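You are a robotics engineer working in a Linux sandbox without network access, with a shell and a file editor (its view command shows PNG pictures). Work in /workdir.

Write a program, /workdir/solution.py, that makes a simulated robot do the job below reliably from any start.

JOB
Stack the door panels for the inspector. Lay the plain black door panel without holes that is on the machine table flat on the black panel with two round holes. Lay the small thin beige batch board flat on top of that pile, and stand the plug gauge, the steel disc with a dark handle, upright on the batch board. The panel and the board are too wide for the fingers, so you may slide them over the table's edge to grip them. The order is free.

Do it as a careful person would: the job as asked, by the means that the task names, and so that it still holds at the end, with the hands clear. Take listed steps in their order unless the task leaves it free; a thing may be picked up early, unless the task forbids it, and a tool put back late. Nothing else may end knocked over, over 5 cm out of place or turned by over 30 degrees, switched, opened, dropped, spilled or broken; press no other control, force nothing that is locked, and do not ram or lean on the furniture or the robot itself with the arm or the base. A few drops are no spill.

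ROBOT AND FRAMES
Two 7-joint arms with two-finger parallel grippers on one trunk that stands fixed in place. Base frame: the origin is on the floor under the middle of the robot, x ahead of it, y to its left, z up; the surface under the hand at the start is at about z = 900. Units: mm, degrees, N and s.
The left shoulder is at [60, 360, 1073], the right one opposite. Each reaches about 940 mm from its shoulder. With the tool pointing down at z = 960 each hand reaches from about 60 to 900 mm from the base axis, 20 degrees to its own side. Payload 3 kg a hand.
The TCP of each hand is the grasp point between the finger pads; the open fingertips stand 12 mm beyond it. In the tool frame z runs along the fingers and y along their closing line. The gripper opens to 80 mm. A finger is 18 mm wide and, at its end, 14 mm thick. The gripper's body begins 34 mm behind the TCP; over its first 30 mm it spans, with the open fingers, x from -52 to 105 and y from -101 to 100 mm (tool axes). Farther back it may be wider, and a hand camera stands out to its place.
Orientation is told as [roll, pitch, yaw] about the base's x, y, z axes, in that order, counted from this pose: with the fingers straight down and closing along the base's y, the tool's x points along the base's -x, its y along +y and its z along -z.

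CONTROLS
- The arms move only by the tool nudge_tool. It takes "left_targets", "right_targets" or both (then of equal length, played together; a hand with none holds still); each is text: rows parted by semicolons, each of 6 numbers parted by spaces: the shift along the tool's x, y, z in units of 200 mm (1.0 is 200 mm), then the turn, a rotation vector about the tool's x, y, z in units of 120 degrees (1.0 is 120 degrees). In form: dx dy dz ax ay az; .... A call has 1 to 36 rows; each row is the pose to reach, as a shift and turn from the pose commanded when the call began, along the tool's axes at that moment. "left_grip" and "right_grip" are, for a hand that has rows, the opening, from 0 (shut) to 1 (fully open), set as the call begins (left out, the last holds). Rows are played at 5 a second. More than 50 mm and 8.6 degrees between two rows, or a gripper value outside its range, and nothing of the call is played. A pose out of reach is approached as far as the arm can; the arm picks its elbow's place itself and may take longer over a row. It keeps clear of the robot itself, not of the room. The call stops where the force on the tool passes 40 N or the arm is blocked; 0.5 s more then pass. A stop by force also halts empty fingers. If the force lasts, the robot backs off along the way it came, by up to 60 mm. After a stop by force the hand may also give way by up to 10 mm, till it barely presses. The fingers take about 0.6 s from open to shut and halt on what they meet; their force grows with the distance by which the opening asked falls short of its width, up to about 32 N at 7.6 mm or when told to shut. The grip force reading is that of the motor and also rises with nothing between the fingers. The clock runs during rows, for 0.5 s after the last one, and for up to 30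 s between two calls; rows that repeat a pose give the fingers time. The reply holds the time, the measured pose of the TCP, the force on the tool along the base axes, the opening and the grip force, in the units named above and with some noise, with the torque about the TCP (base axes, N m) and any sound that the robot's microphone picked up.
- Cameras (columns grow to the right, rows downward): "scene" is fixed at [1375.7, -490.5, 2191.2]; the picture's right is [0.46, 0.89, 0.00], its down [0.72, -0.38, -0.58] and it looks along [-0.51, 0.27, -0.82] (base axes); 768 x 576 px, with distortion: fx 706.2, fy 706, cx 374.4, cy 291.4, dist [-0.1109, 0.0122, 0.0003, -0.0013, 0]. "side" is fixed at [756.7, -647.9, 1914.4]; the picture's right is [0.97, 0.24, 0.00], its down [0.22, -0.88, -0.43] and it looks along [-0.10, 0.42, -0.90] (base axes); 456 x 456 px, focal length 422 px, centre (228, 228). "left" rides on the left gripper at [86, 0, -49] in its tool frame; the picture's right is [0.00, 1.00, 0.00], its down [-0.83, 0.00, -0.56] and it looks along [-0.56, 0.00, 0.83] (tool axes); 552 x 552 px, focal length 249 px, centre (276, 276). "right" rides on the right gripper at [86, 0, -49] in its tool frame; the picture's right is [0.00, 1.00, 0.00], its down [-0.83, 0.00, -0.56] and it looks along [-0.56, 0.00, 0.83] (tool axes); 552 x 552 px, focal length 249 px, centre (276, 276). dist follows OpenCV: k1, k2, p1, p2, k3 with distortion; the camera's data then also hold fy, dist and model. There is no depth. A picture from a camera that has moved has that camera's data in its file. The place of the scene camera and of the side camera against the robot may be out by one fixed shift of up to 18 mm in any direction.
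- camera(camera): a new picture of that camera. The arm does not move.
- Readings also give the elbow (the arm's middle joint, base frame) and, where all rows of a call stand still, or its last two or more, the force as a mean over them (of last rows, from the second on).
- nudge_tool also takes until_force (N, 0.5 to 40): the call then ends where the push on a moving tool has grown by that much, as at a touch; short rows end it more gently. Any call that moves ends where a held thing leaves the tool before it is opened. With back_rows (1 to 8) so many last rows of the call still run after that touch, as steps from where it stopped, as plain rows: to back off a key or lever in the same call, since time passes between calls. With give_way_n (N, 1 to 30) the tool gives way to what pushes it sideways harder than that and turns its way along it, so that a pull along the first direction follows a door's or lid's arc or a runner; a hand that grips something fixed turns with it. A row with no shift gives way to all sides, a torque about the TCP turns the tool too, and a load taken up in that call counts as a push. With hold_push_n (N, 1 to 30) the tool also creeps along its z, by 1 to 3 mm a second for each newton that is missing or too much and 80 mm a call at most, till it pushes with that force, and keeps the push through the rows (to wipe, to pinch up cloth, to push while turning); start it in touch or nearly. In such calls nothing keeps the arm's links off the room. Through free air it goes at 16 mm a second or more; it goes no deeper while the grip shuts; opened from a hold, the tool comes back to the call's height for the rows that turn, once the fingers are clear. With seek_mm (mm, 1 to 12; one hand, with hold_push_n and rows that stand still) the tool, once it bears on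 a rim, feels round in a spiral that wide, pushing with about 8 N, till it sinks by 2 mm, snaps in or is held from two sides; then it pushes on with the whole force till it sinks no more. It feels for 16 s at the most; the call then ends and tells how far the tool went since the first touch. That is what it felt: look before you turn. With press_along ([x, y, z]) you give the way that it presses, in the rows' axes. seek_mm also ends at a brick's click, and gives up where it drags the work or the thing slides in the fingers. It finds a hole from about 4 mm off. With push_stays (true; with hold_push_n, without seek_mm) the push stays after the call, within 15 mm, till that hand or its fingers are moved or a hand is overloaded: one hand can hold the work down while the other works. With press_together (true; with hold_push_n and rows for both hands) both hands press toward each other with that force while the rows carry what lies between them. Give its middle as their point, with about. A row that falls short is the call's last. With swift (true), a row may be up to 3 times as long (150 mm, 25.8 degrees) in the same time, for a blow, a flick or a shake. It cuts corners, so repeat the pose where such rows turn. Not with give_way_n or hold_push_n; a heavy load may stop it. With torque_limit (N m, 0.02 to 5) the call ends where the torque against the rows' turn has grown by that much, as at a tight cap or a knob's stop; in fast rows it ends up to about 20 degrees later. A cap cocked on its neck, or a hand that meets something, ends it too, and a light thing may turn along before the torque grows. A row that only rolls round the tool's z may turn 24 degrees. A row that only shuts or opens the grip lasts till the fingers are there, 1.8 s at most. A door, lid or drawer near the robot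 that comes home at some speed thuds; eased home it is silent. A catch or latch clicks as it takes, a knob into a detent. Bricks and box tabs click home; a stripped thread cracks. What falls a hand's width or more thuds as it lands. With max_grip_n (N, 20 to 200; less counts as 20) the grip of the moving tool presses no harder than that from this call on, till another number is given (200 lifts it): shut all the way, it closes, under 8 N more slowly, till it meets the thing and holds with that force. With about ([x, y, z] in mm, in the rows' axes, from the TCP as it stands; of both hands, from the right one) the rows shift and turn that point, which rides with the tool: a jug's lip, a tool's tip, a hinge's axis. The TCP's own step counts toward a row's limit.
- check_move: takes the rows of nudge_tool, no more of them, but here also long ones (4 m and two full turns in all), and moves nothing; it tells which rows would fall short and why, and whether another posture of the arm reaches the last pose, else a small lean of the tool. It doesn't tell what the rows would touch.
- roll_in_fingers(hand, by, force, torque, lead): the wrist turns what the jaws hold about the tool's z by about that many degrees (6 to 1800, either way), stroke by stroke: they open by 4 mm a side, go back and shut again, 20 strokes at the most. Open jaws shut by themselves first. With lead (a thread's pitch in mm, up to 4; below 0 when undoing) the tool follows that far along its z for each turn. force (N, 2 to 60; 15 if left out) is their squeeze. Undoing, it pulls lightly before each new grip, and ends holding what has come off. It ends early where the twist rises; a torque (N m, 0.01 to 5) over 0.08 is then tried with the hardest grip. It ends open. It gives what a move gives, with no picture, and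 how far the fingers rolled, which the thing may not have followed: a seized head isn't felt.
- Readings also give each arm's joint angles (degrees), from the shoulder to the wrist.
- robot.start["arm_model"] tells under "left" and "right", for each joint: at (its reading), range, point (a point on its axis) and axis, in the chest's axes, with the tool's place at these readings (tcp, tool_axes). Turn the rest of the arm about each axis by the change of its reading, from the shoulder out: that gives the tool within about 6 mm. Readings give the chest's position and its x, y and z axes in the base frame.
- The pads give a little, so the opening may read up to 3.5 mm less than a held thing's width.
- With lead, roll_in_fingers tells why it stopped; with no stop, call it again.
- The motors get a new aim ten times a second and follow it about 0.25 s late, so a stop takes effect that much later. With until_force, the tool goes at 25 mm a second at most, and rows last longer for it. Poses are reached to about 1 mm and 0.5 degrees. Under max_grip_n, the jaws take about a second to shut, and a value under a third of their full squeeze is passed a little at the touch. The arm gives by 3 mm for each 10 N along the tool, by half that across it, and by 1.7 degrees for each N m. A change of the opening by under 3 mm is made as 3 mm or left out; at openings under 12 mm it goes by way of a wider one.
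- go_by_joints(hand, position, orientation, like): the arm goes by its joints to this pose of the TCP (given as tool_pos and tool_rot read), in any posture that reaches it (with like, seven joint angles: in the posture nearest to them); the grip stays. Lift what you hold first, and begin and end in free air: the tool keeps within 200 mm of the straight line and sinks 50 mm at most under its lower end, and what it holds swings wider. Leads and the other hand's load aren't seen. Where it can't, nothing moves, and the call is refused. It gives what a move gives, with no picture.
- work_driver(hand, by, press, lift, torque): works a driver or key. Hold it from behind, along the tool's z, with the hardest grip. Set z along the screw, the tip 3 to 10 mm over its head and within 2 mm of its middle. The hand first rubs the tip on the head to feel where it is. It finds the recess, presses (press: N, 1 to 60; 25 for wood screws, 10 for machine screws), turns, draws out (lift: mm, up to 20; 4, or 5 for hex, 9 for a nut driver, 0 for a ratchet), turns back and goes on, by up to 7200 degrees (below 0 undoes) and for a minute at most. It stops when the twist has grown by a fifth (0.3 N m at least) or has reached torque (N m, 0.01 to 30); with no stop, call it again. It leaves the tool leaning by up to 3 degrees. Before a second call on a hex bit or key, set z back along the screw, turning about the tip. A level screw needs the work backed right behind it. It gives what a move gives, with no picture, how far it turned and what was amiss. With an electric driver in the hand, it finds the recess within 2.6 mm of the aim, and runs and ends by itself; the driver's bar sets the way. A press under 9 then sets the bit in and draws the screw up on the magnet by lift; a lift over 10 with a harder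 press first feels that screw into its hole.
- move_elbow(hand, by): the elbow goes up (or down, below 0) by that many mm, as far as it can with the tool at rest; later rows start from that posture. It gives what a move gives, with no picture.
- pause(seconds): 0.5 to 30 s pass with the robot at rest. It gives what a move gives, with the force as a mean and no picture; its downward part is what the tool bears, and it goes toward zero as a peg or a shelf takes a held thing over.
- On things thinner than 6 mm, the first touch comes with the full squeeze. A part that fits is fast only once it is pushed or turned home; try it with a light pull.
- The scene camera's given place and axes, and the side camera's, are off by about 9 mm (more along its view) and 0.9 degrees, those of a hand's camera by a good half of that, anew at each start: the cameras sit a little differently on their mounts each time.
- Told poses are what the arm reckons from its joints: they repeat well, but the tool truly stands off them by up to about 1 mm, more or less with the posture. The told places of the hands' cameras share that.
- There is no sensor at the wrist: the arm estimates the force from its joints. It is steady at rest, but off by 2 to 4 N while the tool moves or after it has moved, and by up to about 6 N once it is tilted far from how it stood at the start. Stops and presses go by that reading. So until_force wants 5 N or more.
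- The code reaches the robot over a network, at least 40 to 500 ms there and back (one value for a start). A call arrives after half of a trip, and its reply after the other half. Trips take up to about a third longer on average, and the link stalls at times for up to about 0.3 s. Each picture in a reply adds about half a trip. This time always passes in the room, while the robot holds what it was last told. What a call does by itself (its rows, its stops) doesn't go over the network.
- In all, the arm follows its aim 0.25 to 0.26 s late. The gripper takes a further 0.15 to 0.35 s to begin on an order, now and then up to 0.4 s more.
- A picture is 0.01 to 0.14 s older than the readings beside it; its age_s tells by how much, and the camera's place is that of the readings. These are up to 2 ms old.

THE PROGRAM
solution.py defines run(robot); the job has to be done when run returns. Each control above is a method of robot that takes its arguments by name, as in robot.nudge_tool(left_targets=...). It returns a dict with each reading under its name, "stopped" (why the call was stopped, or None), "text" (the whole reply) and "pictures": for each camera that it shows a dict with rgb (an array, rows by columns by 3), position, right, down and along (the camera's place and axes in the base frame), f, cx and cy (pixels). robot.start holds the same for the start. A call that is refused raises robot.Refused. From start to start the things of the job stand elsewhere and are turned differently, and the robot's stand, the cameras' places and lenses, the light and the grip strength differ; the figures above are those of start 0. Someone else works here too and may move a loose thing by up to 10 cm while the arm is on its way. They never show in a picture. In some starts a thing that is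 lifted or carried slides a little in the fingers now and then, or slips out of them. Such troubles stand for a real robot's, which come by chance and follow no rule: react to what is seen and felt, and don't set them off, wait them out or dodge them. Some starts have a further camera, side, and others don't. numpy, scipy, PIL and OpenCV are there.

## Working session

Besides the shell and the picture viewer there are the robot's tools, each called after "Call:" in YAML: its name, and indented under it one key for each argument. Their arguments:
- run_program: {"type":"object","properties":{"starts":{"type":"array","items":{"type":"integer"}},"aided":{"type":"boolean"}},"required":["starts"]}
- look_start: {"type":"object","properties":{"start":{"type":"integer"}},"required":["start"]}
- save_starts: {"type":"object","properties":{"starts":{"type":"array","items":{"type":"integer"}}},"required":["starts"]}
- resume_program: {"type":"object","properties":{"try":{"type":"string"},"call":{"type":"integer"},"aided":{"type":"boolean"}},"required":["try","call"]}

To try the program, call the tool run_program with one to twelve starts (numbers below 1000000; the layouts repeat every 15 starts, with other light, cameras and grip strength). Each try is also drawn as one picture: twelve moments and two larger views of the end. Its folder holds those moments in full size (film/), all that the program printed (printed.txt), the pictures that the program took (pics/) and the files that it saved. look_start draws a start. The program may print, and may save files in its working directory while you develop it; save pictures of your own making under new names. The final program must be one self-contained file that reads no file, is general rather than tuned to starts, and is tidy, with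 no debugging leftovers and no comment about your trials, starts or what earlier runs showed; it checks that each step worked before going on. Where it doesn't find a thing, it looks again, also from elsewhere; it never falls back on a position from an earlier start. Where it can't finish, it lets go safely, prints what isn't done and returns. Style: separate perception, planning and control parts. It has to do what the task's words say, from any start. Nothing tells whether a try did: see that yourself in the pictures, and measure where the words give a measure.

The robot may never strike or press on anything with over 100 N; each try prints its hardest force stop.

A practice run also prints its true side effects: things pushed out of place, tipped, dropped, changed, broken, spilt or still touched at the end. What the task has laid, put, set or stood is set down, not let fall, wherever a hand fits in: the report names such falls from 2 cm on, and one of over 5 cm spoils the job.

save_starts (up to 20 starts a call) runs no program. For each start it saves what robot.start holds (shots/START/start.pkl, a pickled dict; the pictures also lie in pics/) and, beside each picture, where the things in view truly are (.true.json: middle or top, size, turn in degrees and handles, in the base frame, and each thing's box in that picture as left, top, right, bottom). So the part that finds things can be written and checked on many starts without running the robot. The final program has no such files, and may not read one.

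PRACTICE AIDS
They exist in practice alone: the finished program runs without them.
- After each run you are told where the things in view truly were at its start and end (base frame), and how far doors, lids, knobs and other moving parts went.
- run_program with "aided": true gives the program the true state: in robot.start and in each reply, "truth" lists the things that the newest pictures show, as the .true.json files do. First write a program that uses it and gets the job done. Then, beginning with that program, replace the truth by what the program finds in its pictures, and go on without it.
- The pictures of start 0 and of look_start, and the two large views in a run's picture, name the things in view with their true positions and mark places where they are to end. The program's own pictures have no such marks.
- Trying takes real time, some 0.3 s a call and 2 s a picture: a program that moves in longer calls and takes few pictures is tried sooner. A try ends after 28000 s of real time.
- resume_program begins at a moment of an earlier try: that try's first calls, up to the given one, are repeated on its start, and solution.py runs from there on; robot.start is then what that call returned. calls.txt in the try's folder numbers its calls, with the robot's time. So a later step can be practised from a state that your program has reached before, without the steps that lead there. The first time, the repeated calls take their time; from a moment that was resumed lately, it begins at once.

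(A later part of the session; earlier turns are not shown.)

View /workdir/out/scene0.png

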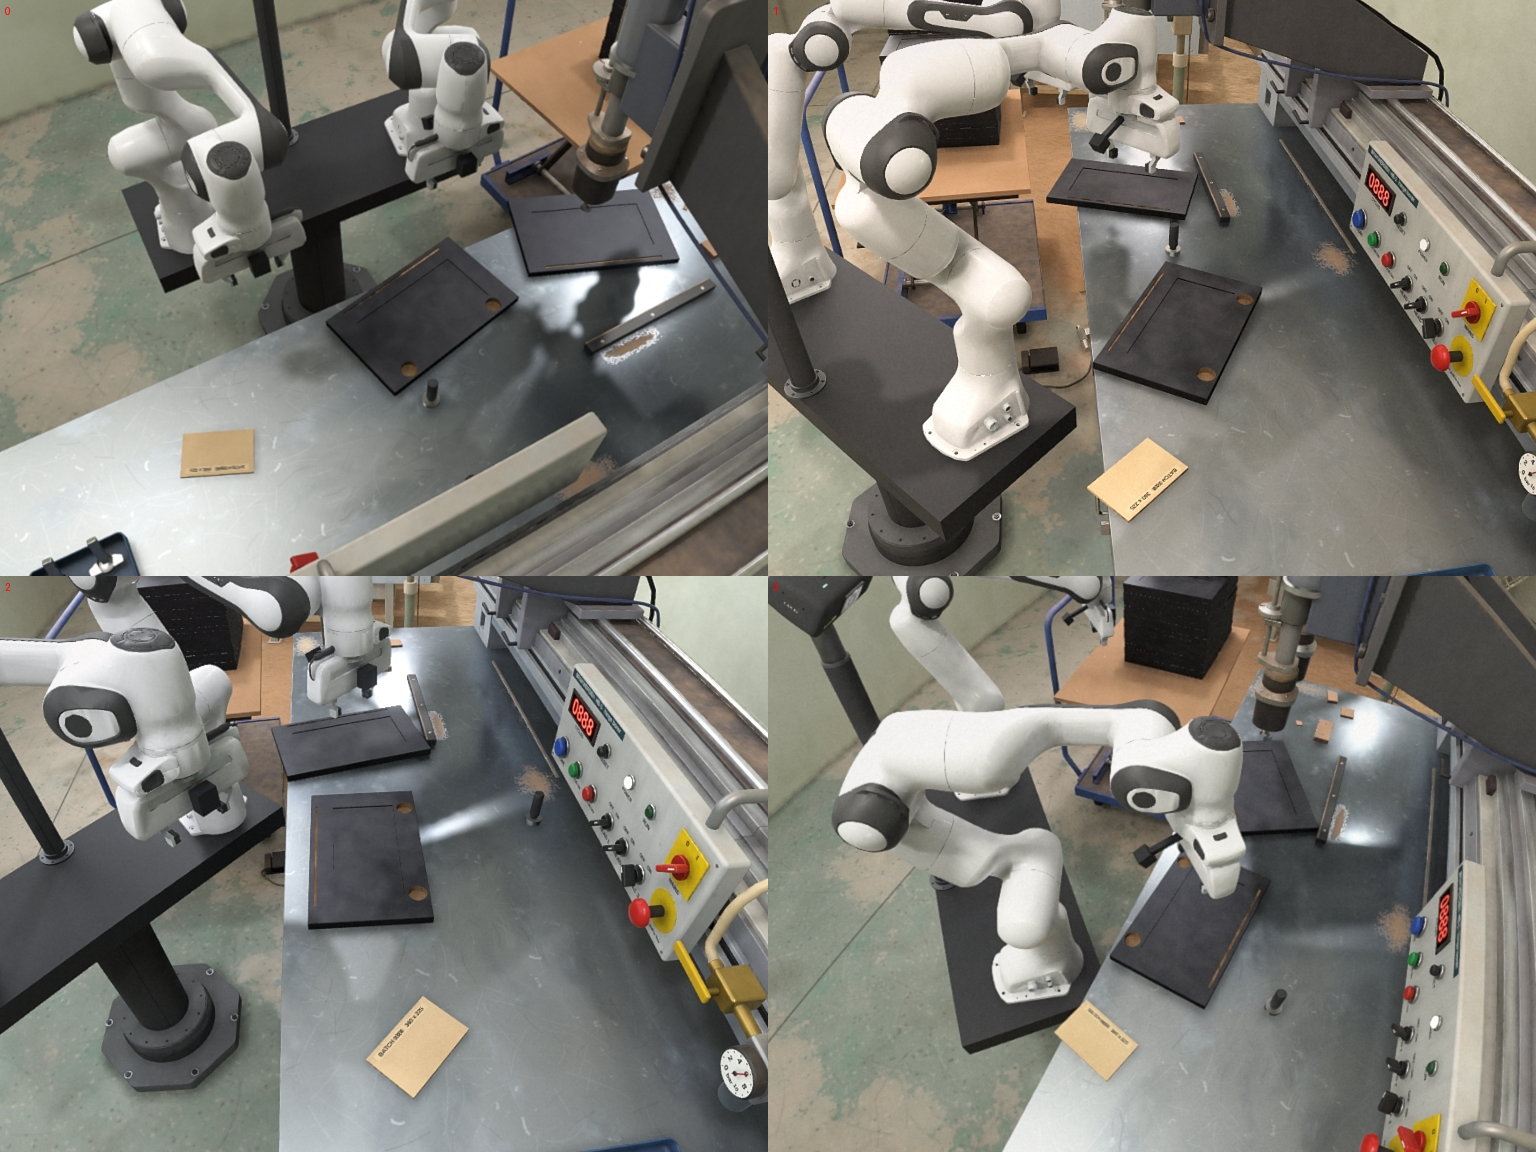

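View /workdir/out/scene4.png

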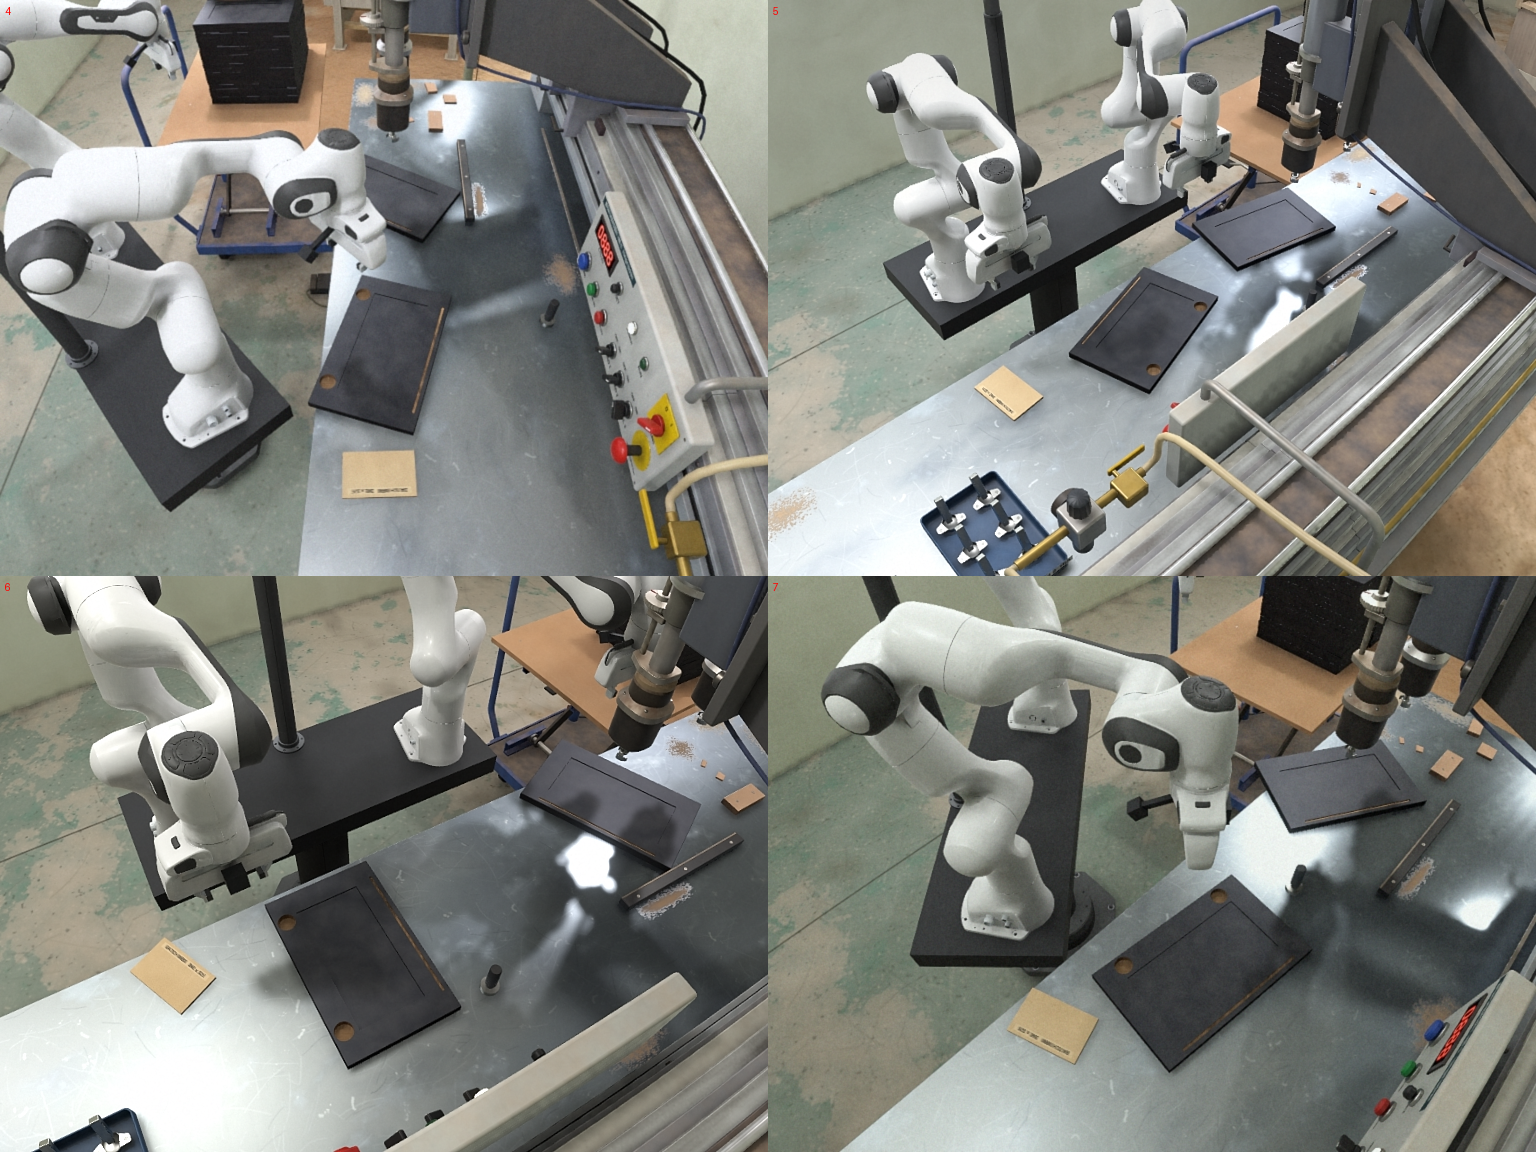

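View /workdir/out/scene8.png

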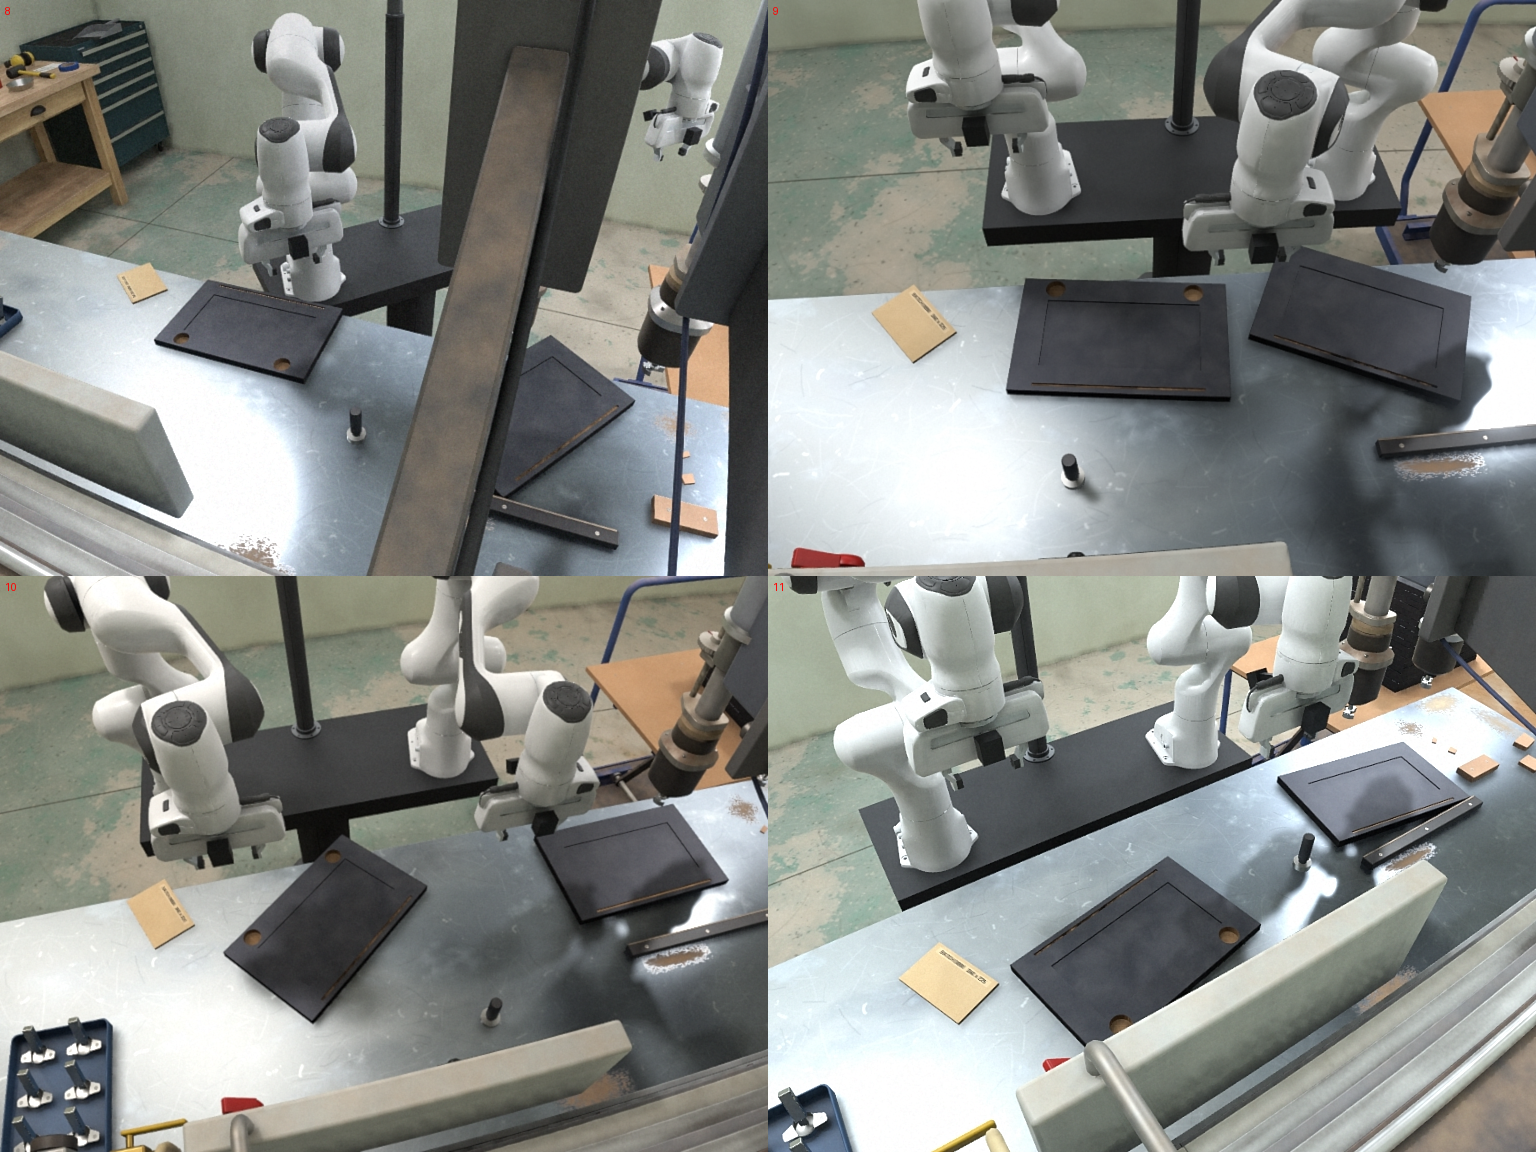

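View /workdir/out/scene12.png

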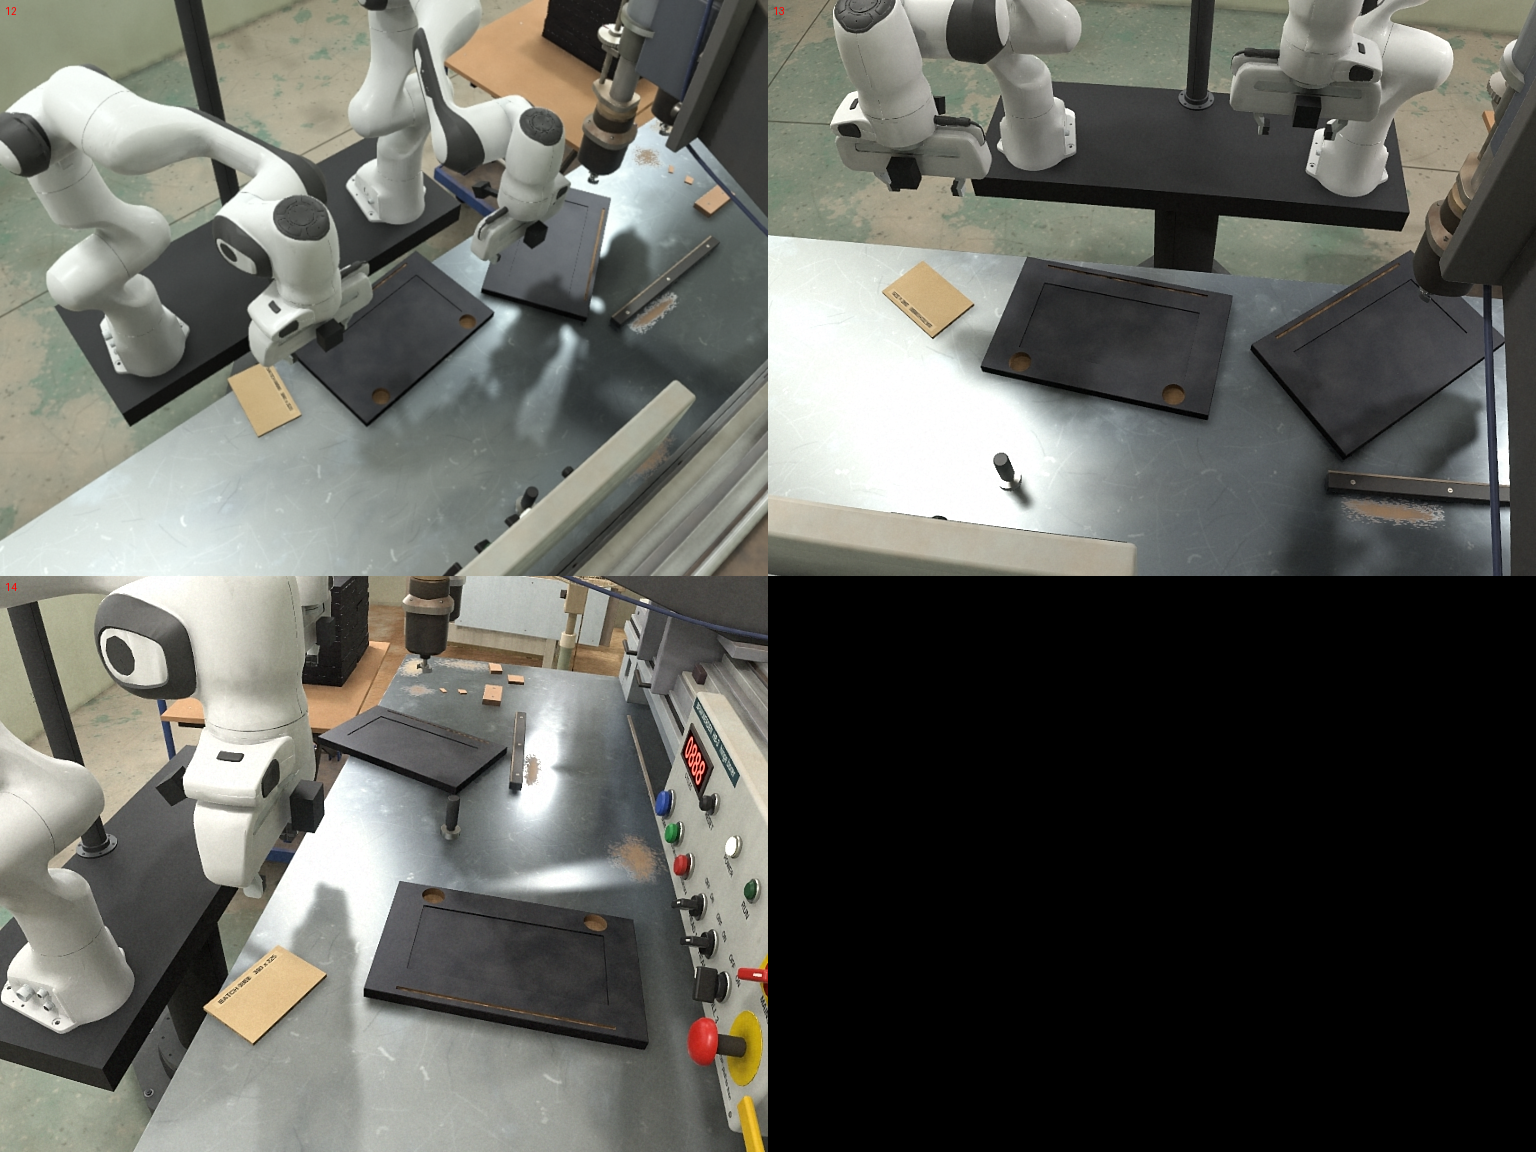

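```bash
cd /workdir; python3 - <<'E'
import pickle, numpy as np, json, glob
from PIL import Image, ImageDraw
W=Image.new('RGB',(552*3,552*2))
for i,(s,c) in enumerate([(12,'left'),(12,'right'),(14,'left'),(2,'left'),(7,'left'),(10,'left')]):
    d=pickle.load(open(f'shots/{s}/start.pkl','rb'))
    im=Image.fromarray(d['pictures'][c]['rgb']); ImageDraw.Draw(im).text((5,5),f'{s} {c}',fill='red')
    W.paste(im,(552*(i%3),552*(i//3)))
W.save('out/a.png')
E
```

```text
(no output)
```

View /workdir/out/a.png

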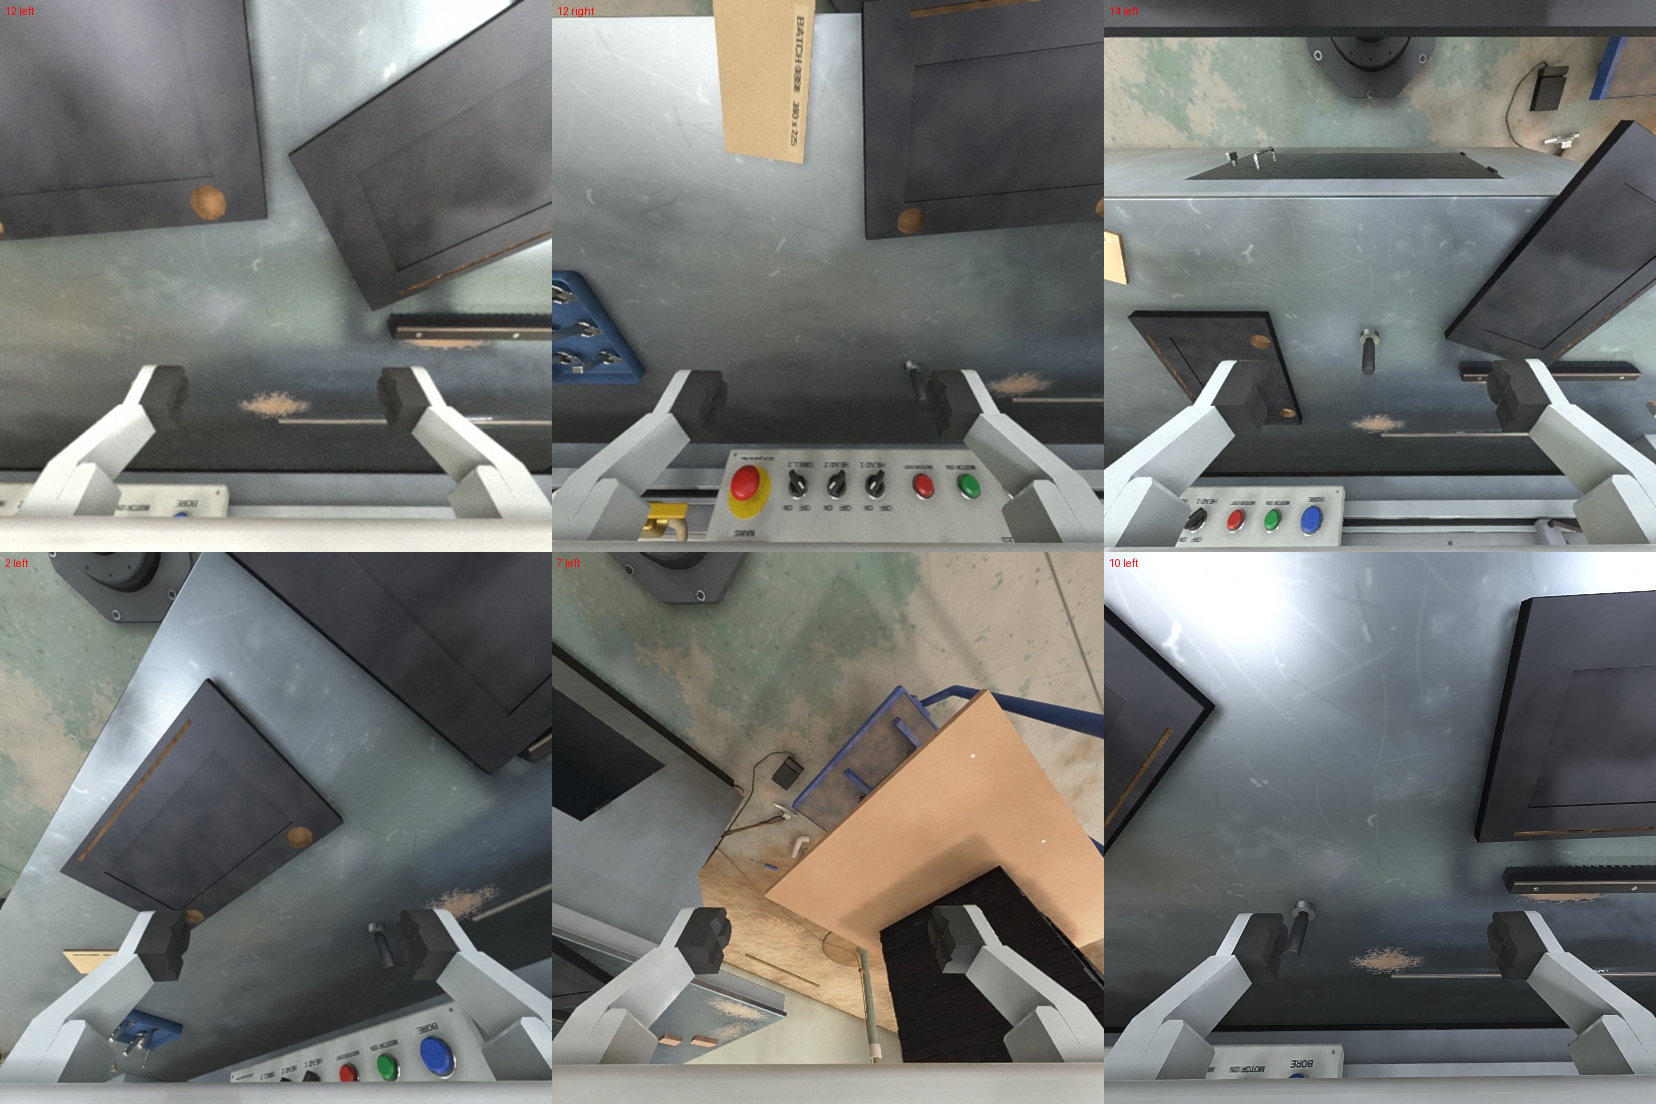

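```bash
cd /workdir; cat > dev/xp.py <<'E'
"""Small helpers for experiments."""
import numpy as np
from scipy.spatial.transform import Rotation as Rot
R0=np.diag([-1.,1,-1])
def rpy2R(r): return Rot.from_euler('xyz',r,degrees=True).as_matrix()@R0
def R2rpy(R): return Rot.from_matrix(R@R0.T).as_euler('xyz',degrees=True)
def rz(a): return Rot.from_euler('z',a,degrees=True).as_matrix()
def side_R(head,pitch,sign=1):
    """tool z along heading, pitched down; y upward-ish * sign"""
    h=np.radians(head);p=np.radians(pitch)
    z=np.array([np.cos(h)*np.cos(p),np.sin(h)*np.cos(p),-np.sin(p)])
    y=sign*np.array([np.cos(h)*np.sin(p),np.sin(h)*np.sin(p),np.cos(p)])
    return np.c_[np.cross(y,z),y,z]
class X:
    def __init__(s,robot):
        s.r=robot; s.last=robot.start; s.cmd={h:s.meas(h) for h in('left','right')}
    def meas(s,h): return np.array(s.last[h+'_tool_pos'],float),rpy2R(s.last[h+'_tool_rot'])
    def rows(s,h,poses,step=45,astep=8):
        p0,Ra=s.cmd[h]; out=[]; pp,Rp=p0,Ra
        for p,R in poses:
            p=np.array(p,float); R=Rp if R is None else R
            rv=Rot.from_matrix(Rp.T@R).as_rotvec()
            n=int(max(1,np.ceil(np.linalg.norm(p-pp)/step),np.ceil(np.degrees(np.linalg.norm(rv))/astep)))
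            for k in range(1,n+1):
                out.append((pp+(p-pp)*k/n,Rp@Rot.from_rotvec(rv*k/n).as_matrix()))
            pp,Rp=p,R
        return out
    def text(s,h,rows):
        p0,Ra=s.cmd[h]
        return '; '.join(' '.join('%.5f'%v for v in np.r_[Ra.T@(p-p0)/200,np.degrees(Rot.from_matrix(Ra.T@R).as_rotvec())/120]) for p,R in rows)
    def go(s,h,poses,grip=None,step=45,astep=8,tag='',**kw):
        rows=s.rows(h,poses,step,astep)
        while rows:
            part,rows=rows[:36],rows[36:]
            a={h+'_targets':s.text(h,part)}
            if grip is not None:a[h+'_grip']=grip
            s.last=s.r.nudge_tool(**a,**kw)
            s.cmd[h]=part[-1]
            if s.last['stopped']:
                s.cmd[h]=s.meas(h); break
        s.show(h,tag); return s.last
    def joints(s,h,p,R,like=None,tag=''):
        kw={} if like is None else {'like':list(map(float,like))}
        s.last=s.r.go_by_joints(hand=h,position=list(map(float,p)),orientation=list(map(float,R2rpy(R))),**kw)
        s.cmd[h]=s.meas(h); s.show(h,tag)
    def show(s,h,tag):
        L=s.last
        print(tag,'t',L['time_s'],'p',L[h+'_tool_pos'],'r',L[h+'_tool_rot'],'F',L[h+'_force'],'T',L[h+'_torque'],'w',L[h+'_width'],L[h+'_gripper_force'],'q',L[h+'_joint angles'],'stop',L['stopped'],'pics',list(L.get('pictures',{})))
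    def truth(s,name,cam='scene'):
        r=s.r.camera(camera=cam)
        for t in r.get('truth',[]):
            if t['name']==name: print('   truth',name,t['centre'],t['yaw'],t['tilt'],t['foot_top_z']); return t
E
cat > solution.py <<'E'
import sys; sys.path.insert(0,'/workdir/dev')
from xp import *
def run(robot):
    x=X(robot); h='right'
    print([k for k in robot.start], [m for m in dir(robot) if not m.startswith('_')])
    x.go('left',[([450,350,1200],None)],tag='L away')
    c=np.array([662.,-10,918]); 
    x.go(h,[(c+[-60,0,60],R0)],grip=1.0,tag='above')
    print(x.last['text'])
    x.go(h,[(c+[-60,0,0],R0)],until_force=8,tag='touch')
    print(x.last['text'])
    p,R=x.cmd[h]
    x.go(h,[(p+[-50,0,0],None)],step=10,hold_push_n=15,tag='drag')
    print(x.last['text'])
    p,R=x.cmd[h]
    x.go(h,[(p+[0,0,100],None)],tag='up')
    t=x.truth('bored door panel')
    c=np.array(t['centre']); a=t['yaw']-90
    d=np.array([np.cos(np.radians(a)),np.sin(np.radians(a)),0])
    g=c-d*(112.5-10)
    Rg=side_R(a,0,1)
    x.go(h,[(g-d*60+[0,0,150],None)],tag='out')
    for sg in(1,-1):
        rows=x.rows(h,[(g-d*60+[0,0,150],side_R(a,0,sg)),(g-d*60,None),(g,None)])
        print(sg,robot.check_move(right_targets=x.text(h,rows))['text'])
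    x.joints(h,g-d*60+[0,0,120],Rg,tag='byjoints')
    x.go(h,[(g-d*60,Rg),(g,Rg)],tag='in')
    x.go(h,[(g,Rg)]*5,grip=0,tag='shut')
    robot.camera(camera='right')
    x.go(h,[(g+[0,0,60],Rg)],step=5,tag='lift')
    x.truth('bored door panel')
    robot.camera(camera='right')
    x.last=robot.pause(seconds=5); x.show(h,'pause')
    x.truth('bored door panel')
    x.go(h,[(g+[0,80,60],Rg),(g+[0,0,60],Rg)],step=20,tag='shake')
    x.truth('bored door panel')
    x.go(h,[(g,Rg)],step=5,tag='down')
    x.go(h,[(g,Rg)]*4,grip=1,tag='open')
    x.go(h,[(g-d*60,Rg)],tag='out')
E
```

```text
(no output)
```

Call:
run_program:
  starts: [0]
  aided: true

```text
start 0: the program ran to its end; ended at 37 s after 23 calls; force stops 0; side effects: none; picture: runs/002_start0/film.png
truly, at the start (base frame, mm): door panel middle [654.0, 456.0, 909.0], turned -112.0 degrees; bored door panel middle [662.0, -10.0, 909.0], turned 102.0 degrees; batch board middle [756.0, -522.0, 903.0], turned -113.0 degrees; plug gauge middle [852.0, -103.0, 938.0], turned -107.0 degrees; second cup bit middle [696.0, 359.0, 1102.0], turned to 0.0 degrees (shut 0.0, open 360.0); second boring head middle [694.0, 359.0, 1290.0], slid to -0.0 (shut 0.0, open 192.0); second depth wheel middle [650.0, 359.0, 1398.0], turned to 180.0 degrees (shut 0.0, open 180.0)
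truly, at the end (base frame, mm): door panel middle [655.0, 459.0, 909.0], turned -111.0 degrees; bored door panel middle [625.0, -14.0, 909.0], turned 99.0 degrees; batch board middle [756.0, -522.0, 903.0], turned -113.0 degrees; plug gauge middle [852.0, -103.0, 938.0], turned -107.0 degrees; second boring head middle [694.0, 359.0, 1290.0], slid to -0.0 (shut 0.0, open 192.0); second cup bit middle [696.0, 359.0, 1102.0], turned to 0.0 degrees (shut 0.0, open 360.0); second depth wheel middle [650.0, 359.0, 1398.0], turned to 180.0 degrees (shut 0.0, open 180.0)
truly, parts that move: second cup bit turns from 0 (shut) to 360 (open) degrees: 0 at the start, 0 to 0 on the way, 0 at the end; second boring head slides from 0 (shut) to 192 (open) mm: -0 at the start, -0 to -0 on the way, -0 at the end; second depth wheel turns from 0 (shut) to 180 (open) degrees: 180 at the start, 180 to 180 on the way, 180 at the end
01], [0.0, 1.0, -0.0001], [-0.0001, 0.0001, 1.0]]
up t 9.8 p [551.6, -10.8, 1022.2] r [0.0, 0.0, 0.0] F [0.4, -0.3, 3.1] T [0.11, 0.08, -0.06] w 80.0 0.0 q [18.3, 12.6, 18.1, 110.3, -4.5, 57.8, 38.5] stop None pics []
   truth bored door panel [622.0, -10.0, 909.0] 102.0 0 [900.0, 918.0]
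out t 11.1 p [462.7, -45.3, 1050.7] r [0.1, -0.1, 0.0] F [0.4, 0.0, 1.3] T [0.03, 0.07, 0.06] w 80.0 0.2 q [18.3, -5.4, 19.3, 127.7, 2.1, 57.2, 36.4] stop None pics []
1 right hand would fall short: row 14, 15, 16, 17, 18, 19, 20, 21 (row 14: the arm would meet the robot's body; short by 0.0 mm and 10.0 degrees; another posture of the arm reaches the last pose)
-1 every row is in reach
byjoints t 15.5 p [462.5, -44.3, 1028.5] r [90.0, -0.2, -77.8] F [3.9, 3.2, -1.9] T [0.08, 0.02, -0.21] w 80.0 0.0 q [15.8, -7.3, 34.0, 154.3, -137.2, 63.0, -107.9] stop None pics []
in t 17.1 p [522.3, -30.8, 909.1] r [90.1, 0.3, -78.2] F [2.4, 0.5, -3.9] T [-0.05, -0.17, 0.01] w 80.0 0.0 q [16.0, 23.3, 28.2, 143.7, -149.9, 82.0, -106.8] stop None pics []
shut t 19.3 p [522.3, -30.7, 908.6] r [90.0, 0.1, -78.1] F [2.2, 0.7, -3.8] T [-0.07, -0.18, 0.0] w 17.9 31.7 q [16.1, 23.3, 28.2, 143.6, -149.9, 81.9, -107.0] stop None pics []
lift t 22.4 p [521.9, -31.4, 968.3] r [89.8, 0.4, -78.0] F [3.0, 1.9, -14.5] T [-0.17, 0.84, -0.3] w 23.0 32.2 q [15.0, 11.9, 29.5, 145.4, -146.4, 72.4, -107.6] stop None pics []
   truth bored door panel [619.0, -11.0, 941.0] 102.0 16 [901.0, 982.0]
pause t 28.3 p [521.8, -31.3, 968.2] r [89.8, 0.4, -78.0] F [2.9, 2.0, -14.5] T [-0.18, 0.84, -0.29] w 23.0 31.6 q [15.0, 11.9, 29.5, 145.4, -146.5, 72.4, -107.6] stop None pics []
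   truth bored door panel [619.0, -10.0, 941.0] 102.0 16 [901.0, 982.0]
shake t 30.7 p [522.4, -30.8, 968.4] r [90.1, 0.2, -78.1] F [2.1, 3.5, -13.8] T [-0.09, 0.8, -0.38] w 23.4 32.2 q [14.2, 12.2, 30.4, 145.4, -146.4, 73.0, -108.1] stop None pics []
   truth bored door panel [620.0, -16.0, 941.0] 99.0 16 [900.0, 982.0]
down t 33.8 p [521.9, -30.6, 909.9] r [90.4, 0.0, -78.1] F [1.8, 1.3, -8.6] T [0.01, 0.19, 0.0] w 17.9 32.0 q [14.9, 23.5, 29.3, 143.8, -150.2, 82.6, -107.4] stop None pics []
open t 35.8 p [522.4, -30.3, 909.5] r [90.2, 0.1, -78.1] F [1.1, 0.9, -3.5] T [0.06, -0.12, -0.15] w 80.0 0.1 q [14.9, 23.6, 29.3, 143.7, -150.1, 82.3, -107.4] stop None pics []
out t 36.8 p [463.4, -43.2, 910.1] r [90.2, 0.1, -78.0] F [2.8, 0.9, -4.8] T [0.1, -0.17, -0.17] w 80.0 0.1 q [17.5, 19.0, 32.4, 152.3, -144.2, 86.9, -104.7] stop None pics []
```

```bash
cd /workdir; ls runs/002_start0 runs/002_start0/*/; grep -v -E "^(left_|chest|right_elbow|right_joint|right_torque)" runs/002_start0/printed.txt | head -40 | cut -c1-420; cat runs/002_start0/calls.txt | cut -c1-150 | head
```

```text
runs/002_start0:
calls.txt
film
film.png
pics
printed.txt
solution.py

runs/002_start0/film/:
00_0s.png
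01_7s.png
02_10s.png
03_15s.png
04_22s.png
05_23s.png
06_23s.png
07_28s.png
08_28s.png
09_31s.png
10_36s.png
11_37s.png

runs/002_start0/pics/:
000_left.json
000_left.png
000_right.json
000_right.png
000_scene.json
000_scene.png
000_side.json
000_side.png
007_scene.json
007_scene.png
015_right.json
015_right.png
018_scene.json
018_scene.png
019_right.json
019_right.png
022_scene.json
022_scene.png
024_scene.json
024_scene.png
['stopped', 'text', 'time_s', 'left_tool_pos', 'left_tool_rot', 'left_force', 'left_torque', 'left_width', 'left_gripper_force', 'left_joint angles', 'left_elbow', 'right_tool_pos', 'right_tool_rot', 'right_force', 'right_torque', 'right_width', 'right_gripper_force', 'right_joint angles', 'right_elbow', 'chest position', 'chest axes', 'truth', 'pictures', 'arm_model'] ['Refused', 'start']
L away t 1.8 p [449.3, 350.5, 1200.2] r [-0.2, -0.1, -0.1] F [1.2, -0.7, 1.6] T [0.06, 0.16, 0.03] w 80.0 0.1 q [12.0, -31.3, -8.4, 130.0, -4.2, 80.9, 5.4] stop None pics []
above t 4.0 p [601.5, -9.3, 978.2] r [-0.1, 0.1, -0.1] F [0.8, -1.3, 2.3] T [0.12, -0.02, -0.17] w 80.0 0.0 q [18.0, 22.9, 16.7, 102.4, -7.8, 55.9, 38.0] stop None pics []
time_s: 4.0
right_tool_pos: [601.5, -9.3, 978.2]
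right_tool_rot: [-0.1, 0.1, -0.1]
right_force: [0.8, -1.3, 2.3]
right_width: 80.0
right_gripper_force: 0.0
right joints allow a turn about the tool's z of: [90.0, -270.0]
touch t 7.0 p [601.8, -9.6, 929.8] r [-0.4, 0.1, 0.0] F [0.8, 0.0, 5.0] T [-0.07, 0.07, -0.03] w 80.0 0.1 q [18.8, 26.6, 15.7, 104.3, -9.4, 50.6, 38.9] stop stopped in row 2 (right hand): the force on the tool changed by as much as was asked; the commanded pose now lies on the row's line, as far along as the tool got pics []
time_s: 7.0
right_tool_pos: [601.8, -9.6, 929.8]
right_tool_rot: [-0.4, 0.1, 0.0]
right_force: [0.8, 0.0, 5.0]
right_width: 80.0
right_gripper_force: 0.1
right joints allow a turn about the tool's z of: [90.0, -270.0]
stopped in row 2 (right hand): the force on the tool changed by as much as was asked; the commanded pose now lies on the row's line, as far along as the tool got
drag t 8.6 p [553.7, -9.2, 930.1] r [0.0, -0.3, 0.0] F [5.8, 0.8, 17.1] T [0.25, 0.26, -0.04] w 80.0 0.1 q [19.3, 20.3, 16.9, 114.3, -8.3, 46.2, 40.9] stop None pics []
time_s: 8.6
right_tool_pos: [553.7, -9.2, 930.1]
right_tool_rot: [0.0, -0.3, 0.0]
right_force: [5.8, 0.8, 17.1]
right_width: 80.0
right_gripper_force: 0.1
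right joints allow a turn about the tool's z of: [80.0, -280.0]
up t 9.8 p [551.6, -10.8, 1022.2] r [0.0, 0.0, 0.0] F [0.4, -0.3, 3.1] T [0.11, 0.08, -0.06] w 80.0 0.0 q [18.3, 12.6, 18.1, 110.3, -4.5, 57.8, 38.5] stop None pics []
   truth bored door panel [622.0, -10.0, 909.0] 102.0 0 [900.0, 918.0]
out t 11.1 p [462.7, -45.3, 1050.7] r [0.1, -0.1, 0.0] F [0.4, 0.0, 1.3] T [0.03, 0.07, 0.06] w 80.0 0.2 q [18.3, -5.4, 19.3, 127.7, 2.1, 57.2, 36.4] stop None pics []
1 right hand would fall short: row 14, 15, 16, 17, 18, 19, 20, 21 (row 14: the arm would meet the robot's body; short by 0.0 mm and 10.0 degrees; another posture of the arm reaches the last pose)
-1 every row is in reach
byjoints t 15.5 p [462.5, -44.3, 1028.5] r [90.0, -0.2, -77.8] F [3.9, 3.2, -1.9] T [0.08, 0.02, -0.21] w 80.0 0.0 q [15.8, -7.3, 34.0, 154.3, -137.2, 63.0, -107.9] stop None pics []
in t 17.1 p [522.3, -30.8, 909.1] r [90.1, 0.3, -78.2] F [2.4, 0.5, -3.9] T [-0.05, -0.17, 0.01] w 80.0 0.0 q [16.0, 23.3, 28.2, 143.7, -149.9, 82.0, -106.8] stop None pics []
shut t 19.3 p [522.3, -30.7, 908.6] r [90.0, 0.1, -78.1] F [2.2, 0.7, -3.8] T [-0.07, -0.18, 0.0] w 17.9 31.7 q [16.1, 23.3, 28.2, 143.6, -149.9, 81.9, -107.0] stop None pics []
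lift t 22.4 p [521.9, -31.4, 968.3] r [89.8, 0.4, -78.0] F [3.0, 1.9, -14.5] T [-0.17, 0.84, -0.3] w 23.0 32.2 q [15.0, 11.9, 29.5, 145.4, -146.4, 72.4, -107.6] stop None pics []
   truth bored door panel [619.0, -11.0, 941.0] 102.0 16 [901.0, 982.0]
pause t 28.3 p [521.8, -31.3, 968.2] r [89.8, 0.4, -78.0] F [2.9, 2.0, -14.5] T [-0.18, 0.84, -0.29] w 23.0 31.6 q [15.0, 11.9, 29.5, 145.4, -146.5, 72.4, -107.6] stop None pics []
   truth bored door panel [619.0, -10.0, 941.0] 102.0 16 [901.0, 982.0]
shake t 30.7 p [522.4, -30.8, 968.4] r [90.1, 0.2, -78.1] F [2.1, 3.5, -13.8] T [-0.09, 0.8, -0.38] w 23.4 32.2 q [14.2, 12.2, 30.4, 145.4, -146.4, 73.0, -108.1] stop None pics []
1 1.8 s nudge_tool
2 4.0 s nudge_tool
3 7.0 s nudge_tool
4 8.6 s nudge_tool
5 9.8 s nudge_tool
6 9.9 s camera
7 11.1 s nudge_tool
8 11.2 s check_move
9 11.3 s check_move
10 15.5 s go_by_joints
```

View /workdir/runs/002_start0/film.png

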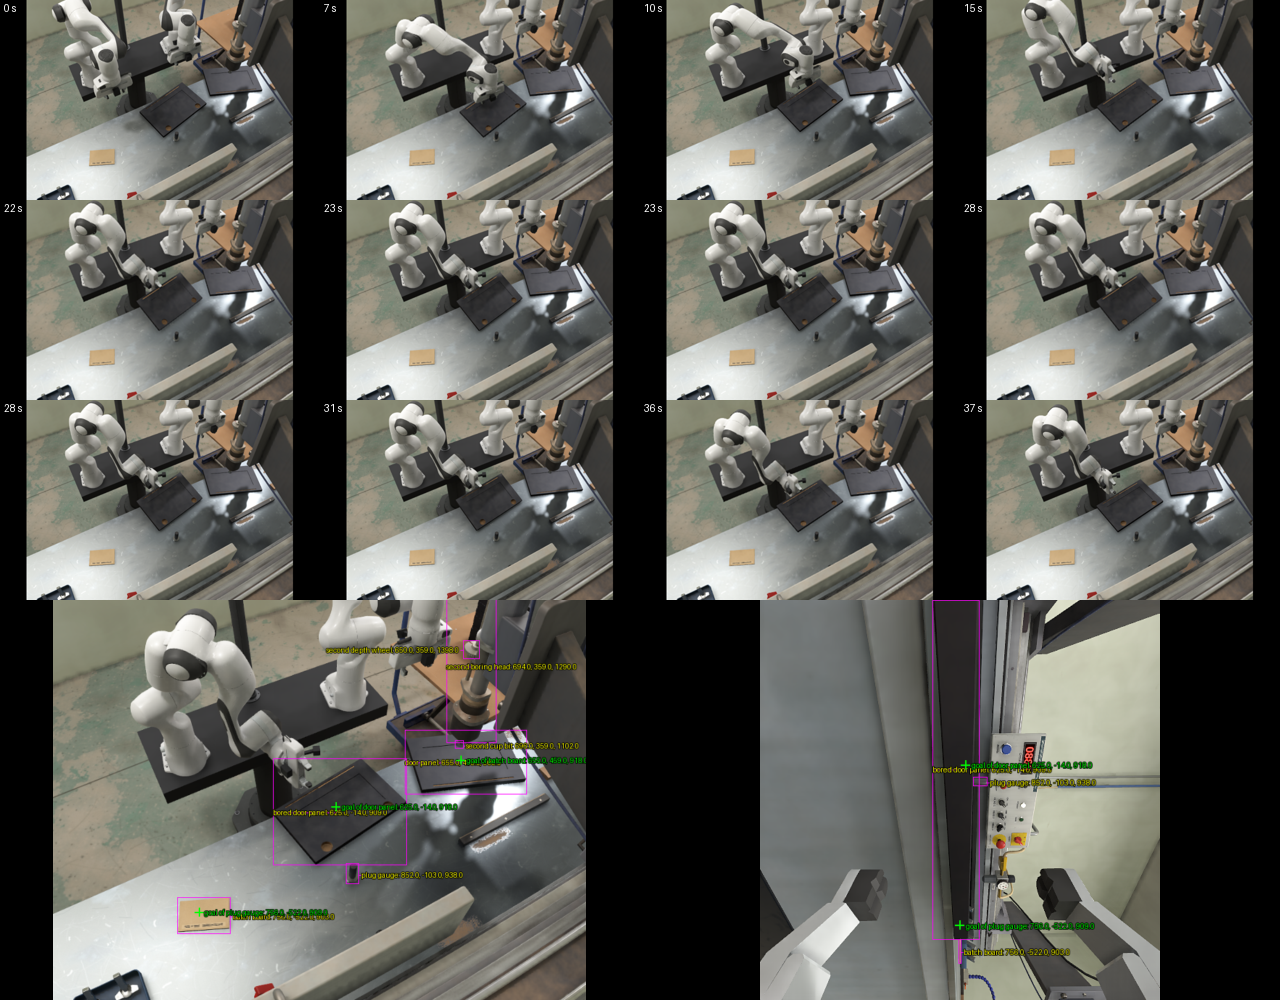

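```bash
cd /workdir; cat > solution.py <<'E'
import sys; sys.path.insert(0,'/workdir/dev')
from xp import *
def run(robot):
    x=X(robot); h='right'
    x.show=lambda h,tag: tag and print(tag,'p',x.last[h+'_tool_pos'],'r',x.last[h+'_tool_rot'],'F',x.last[h+'_force'],'T',x.last[h+'_torque'],'w',x.last[h+'_width'],x.last[h+'_gripper_force'],x.last['stopped'] or '')
    x.go('left',[([450,350,1200],None)])
    t=x.truth('bored door panel')
    c=np.array(t['centre'])+[0,0,9]; 
    x.go(h,[(c+[-60,0,40],R0)],grip=1.0)
    x.go(h,[(c+[-60,0,0],R0)],until_force=8)
    p,R=x.cmd[h]
    x.go(h,[(p+[-70,-40,0],None)],step=10,hold_push_n=18,tag='drag')
    p,R=x.cmd[h]
    x.go(h,[(p+[0,0,100],None)])
    first=True
    for depth in (28,20,33):
        t=x.truth('bored door panel')
        c=np.array(t['centre']); a=t['yaw']-90
        d=np.array([np.cos(np.radians(a)),np.sin(np.radians(a)),0])
        g=c-d*(112.5-depth)
        Rg=side_R(a,0,-1)
        if first:
            x.go(h,[(g-d*60+[0,0,150],None),(g-d*60+[0,0,150],Rg)]); first=False
        x.go(h,[(g-d*60,Rg),(g,Rg)],tag='in %d'%depth)
        x.go(h,[(g,Rg)]*5,grip=0,tag='shut')
        x.go(h,[(g+[0,0,20],Rg)],step=5,tag='lift20')
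        x.truth('bored door panel')
        x.go(h,[(g+[0,0,120],Rg)],step=8,tag='lift120')
        x.truth('bored door panel')
        robot.camera(camera='right')
        x.go(h,[(g+[0,-100,120],Rg),(g+[0,0,120],Rg)],step=20,tag='shake')
        x.truth('bored door panel')
        x.go(h,[(g,Rg)],step=8,tag='down')
        x.go(h,[(g,Rg)]*4,grip=1)
        x.go(h,[(g-d*60,Rg)])
E
```

```text
(no output)
```

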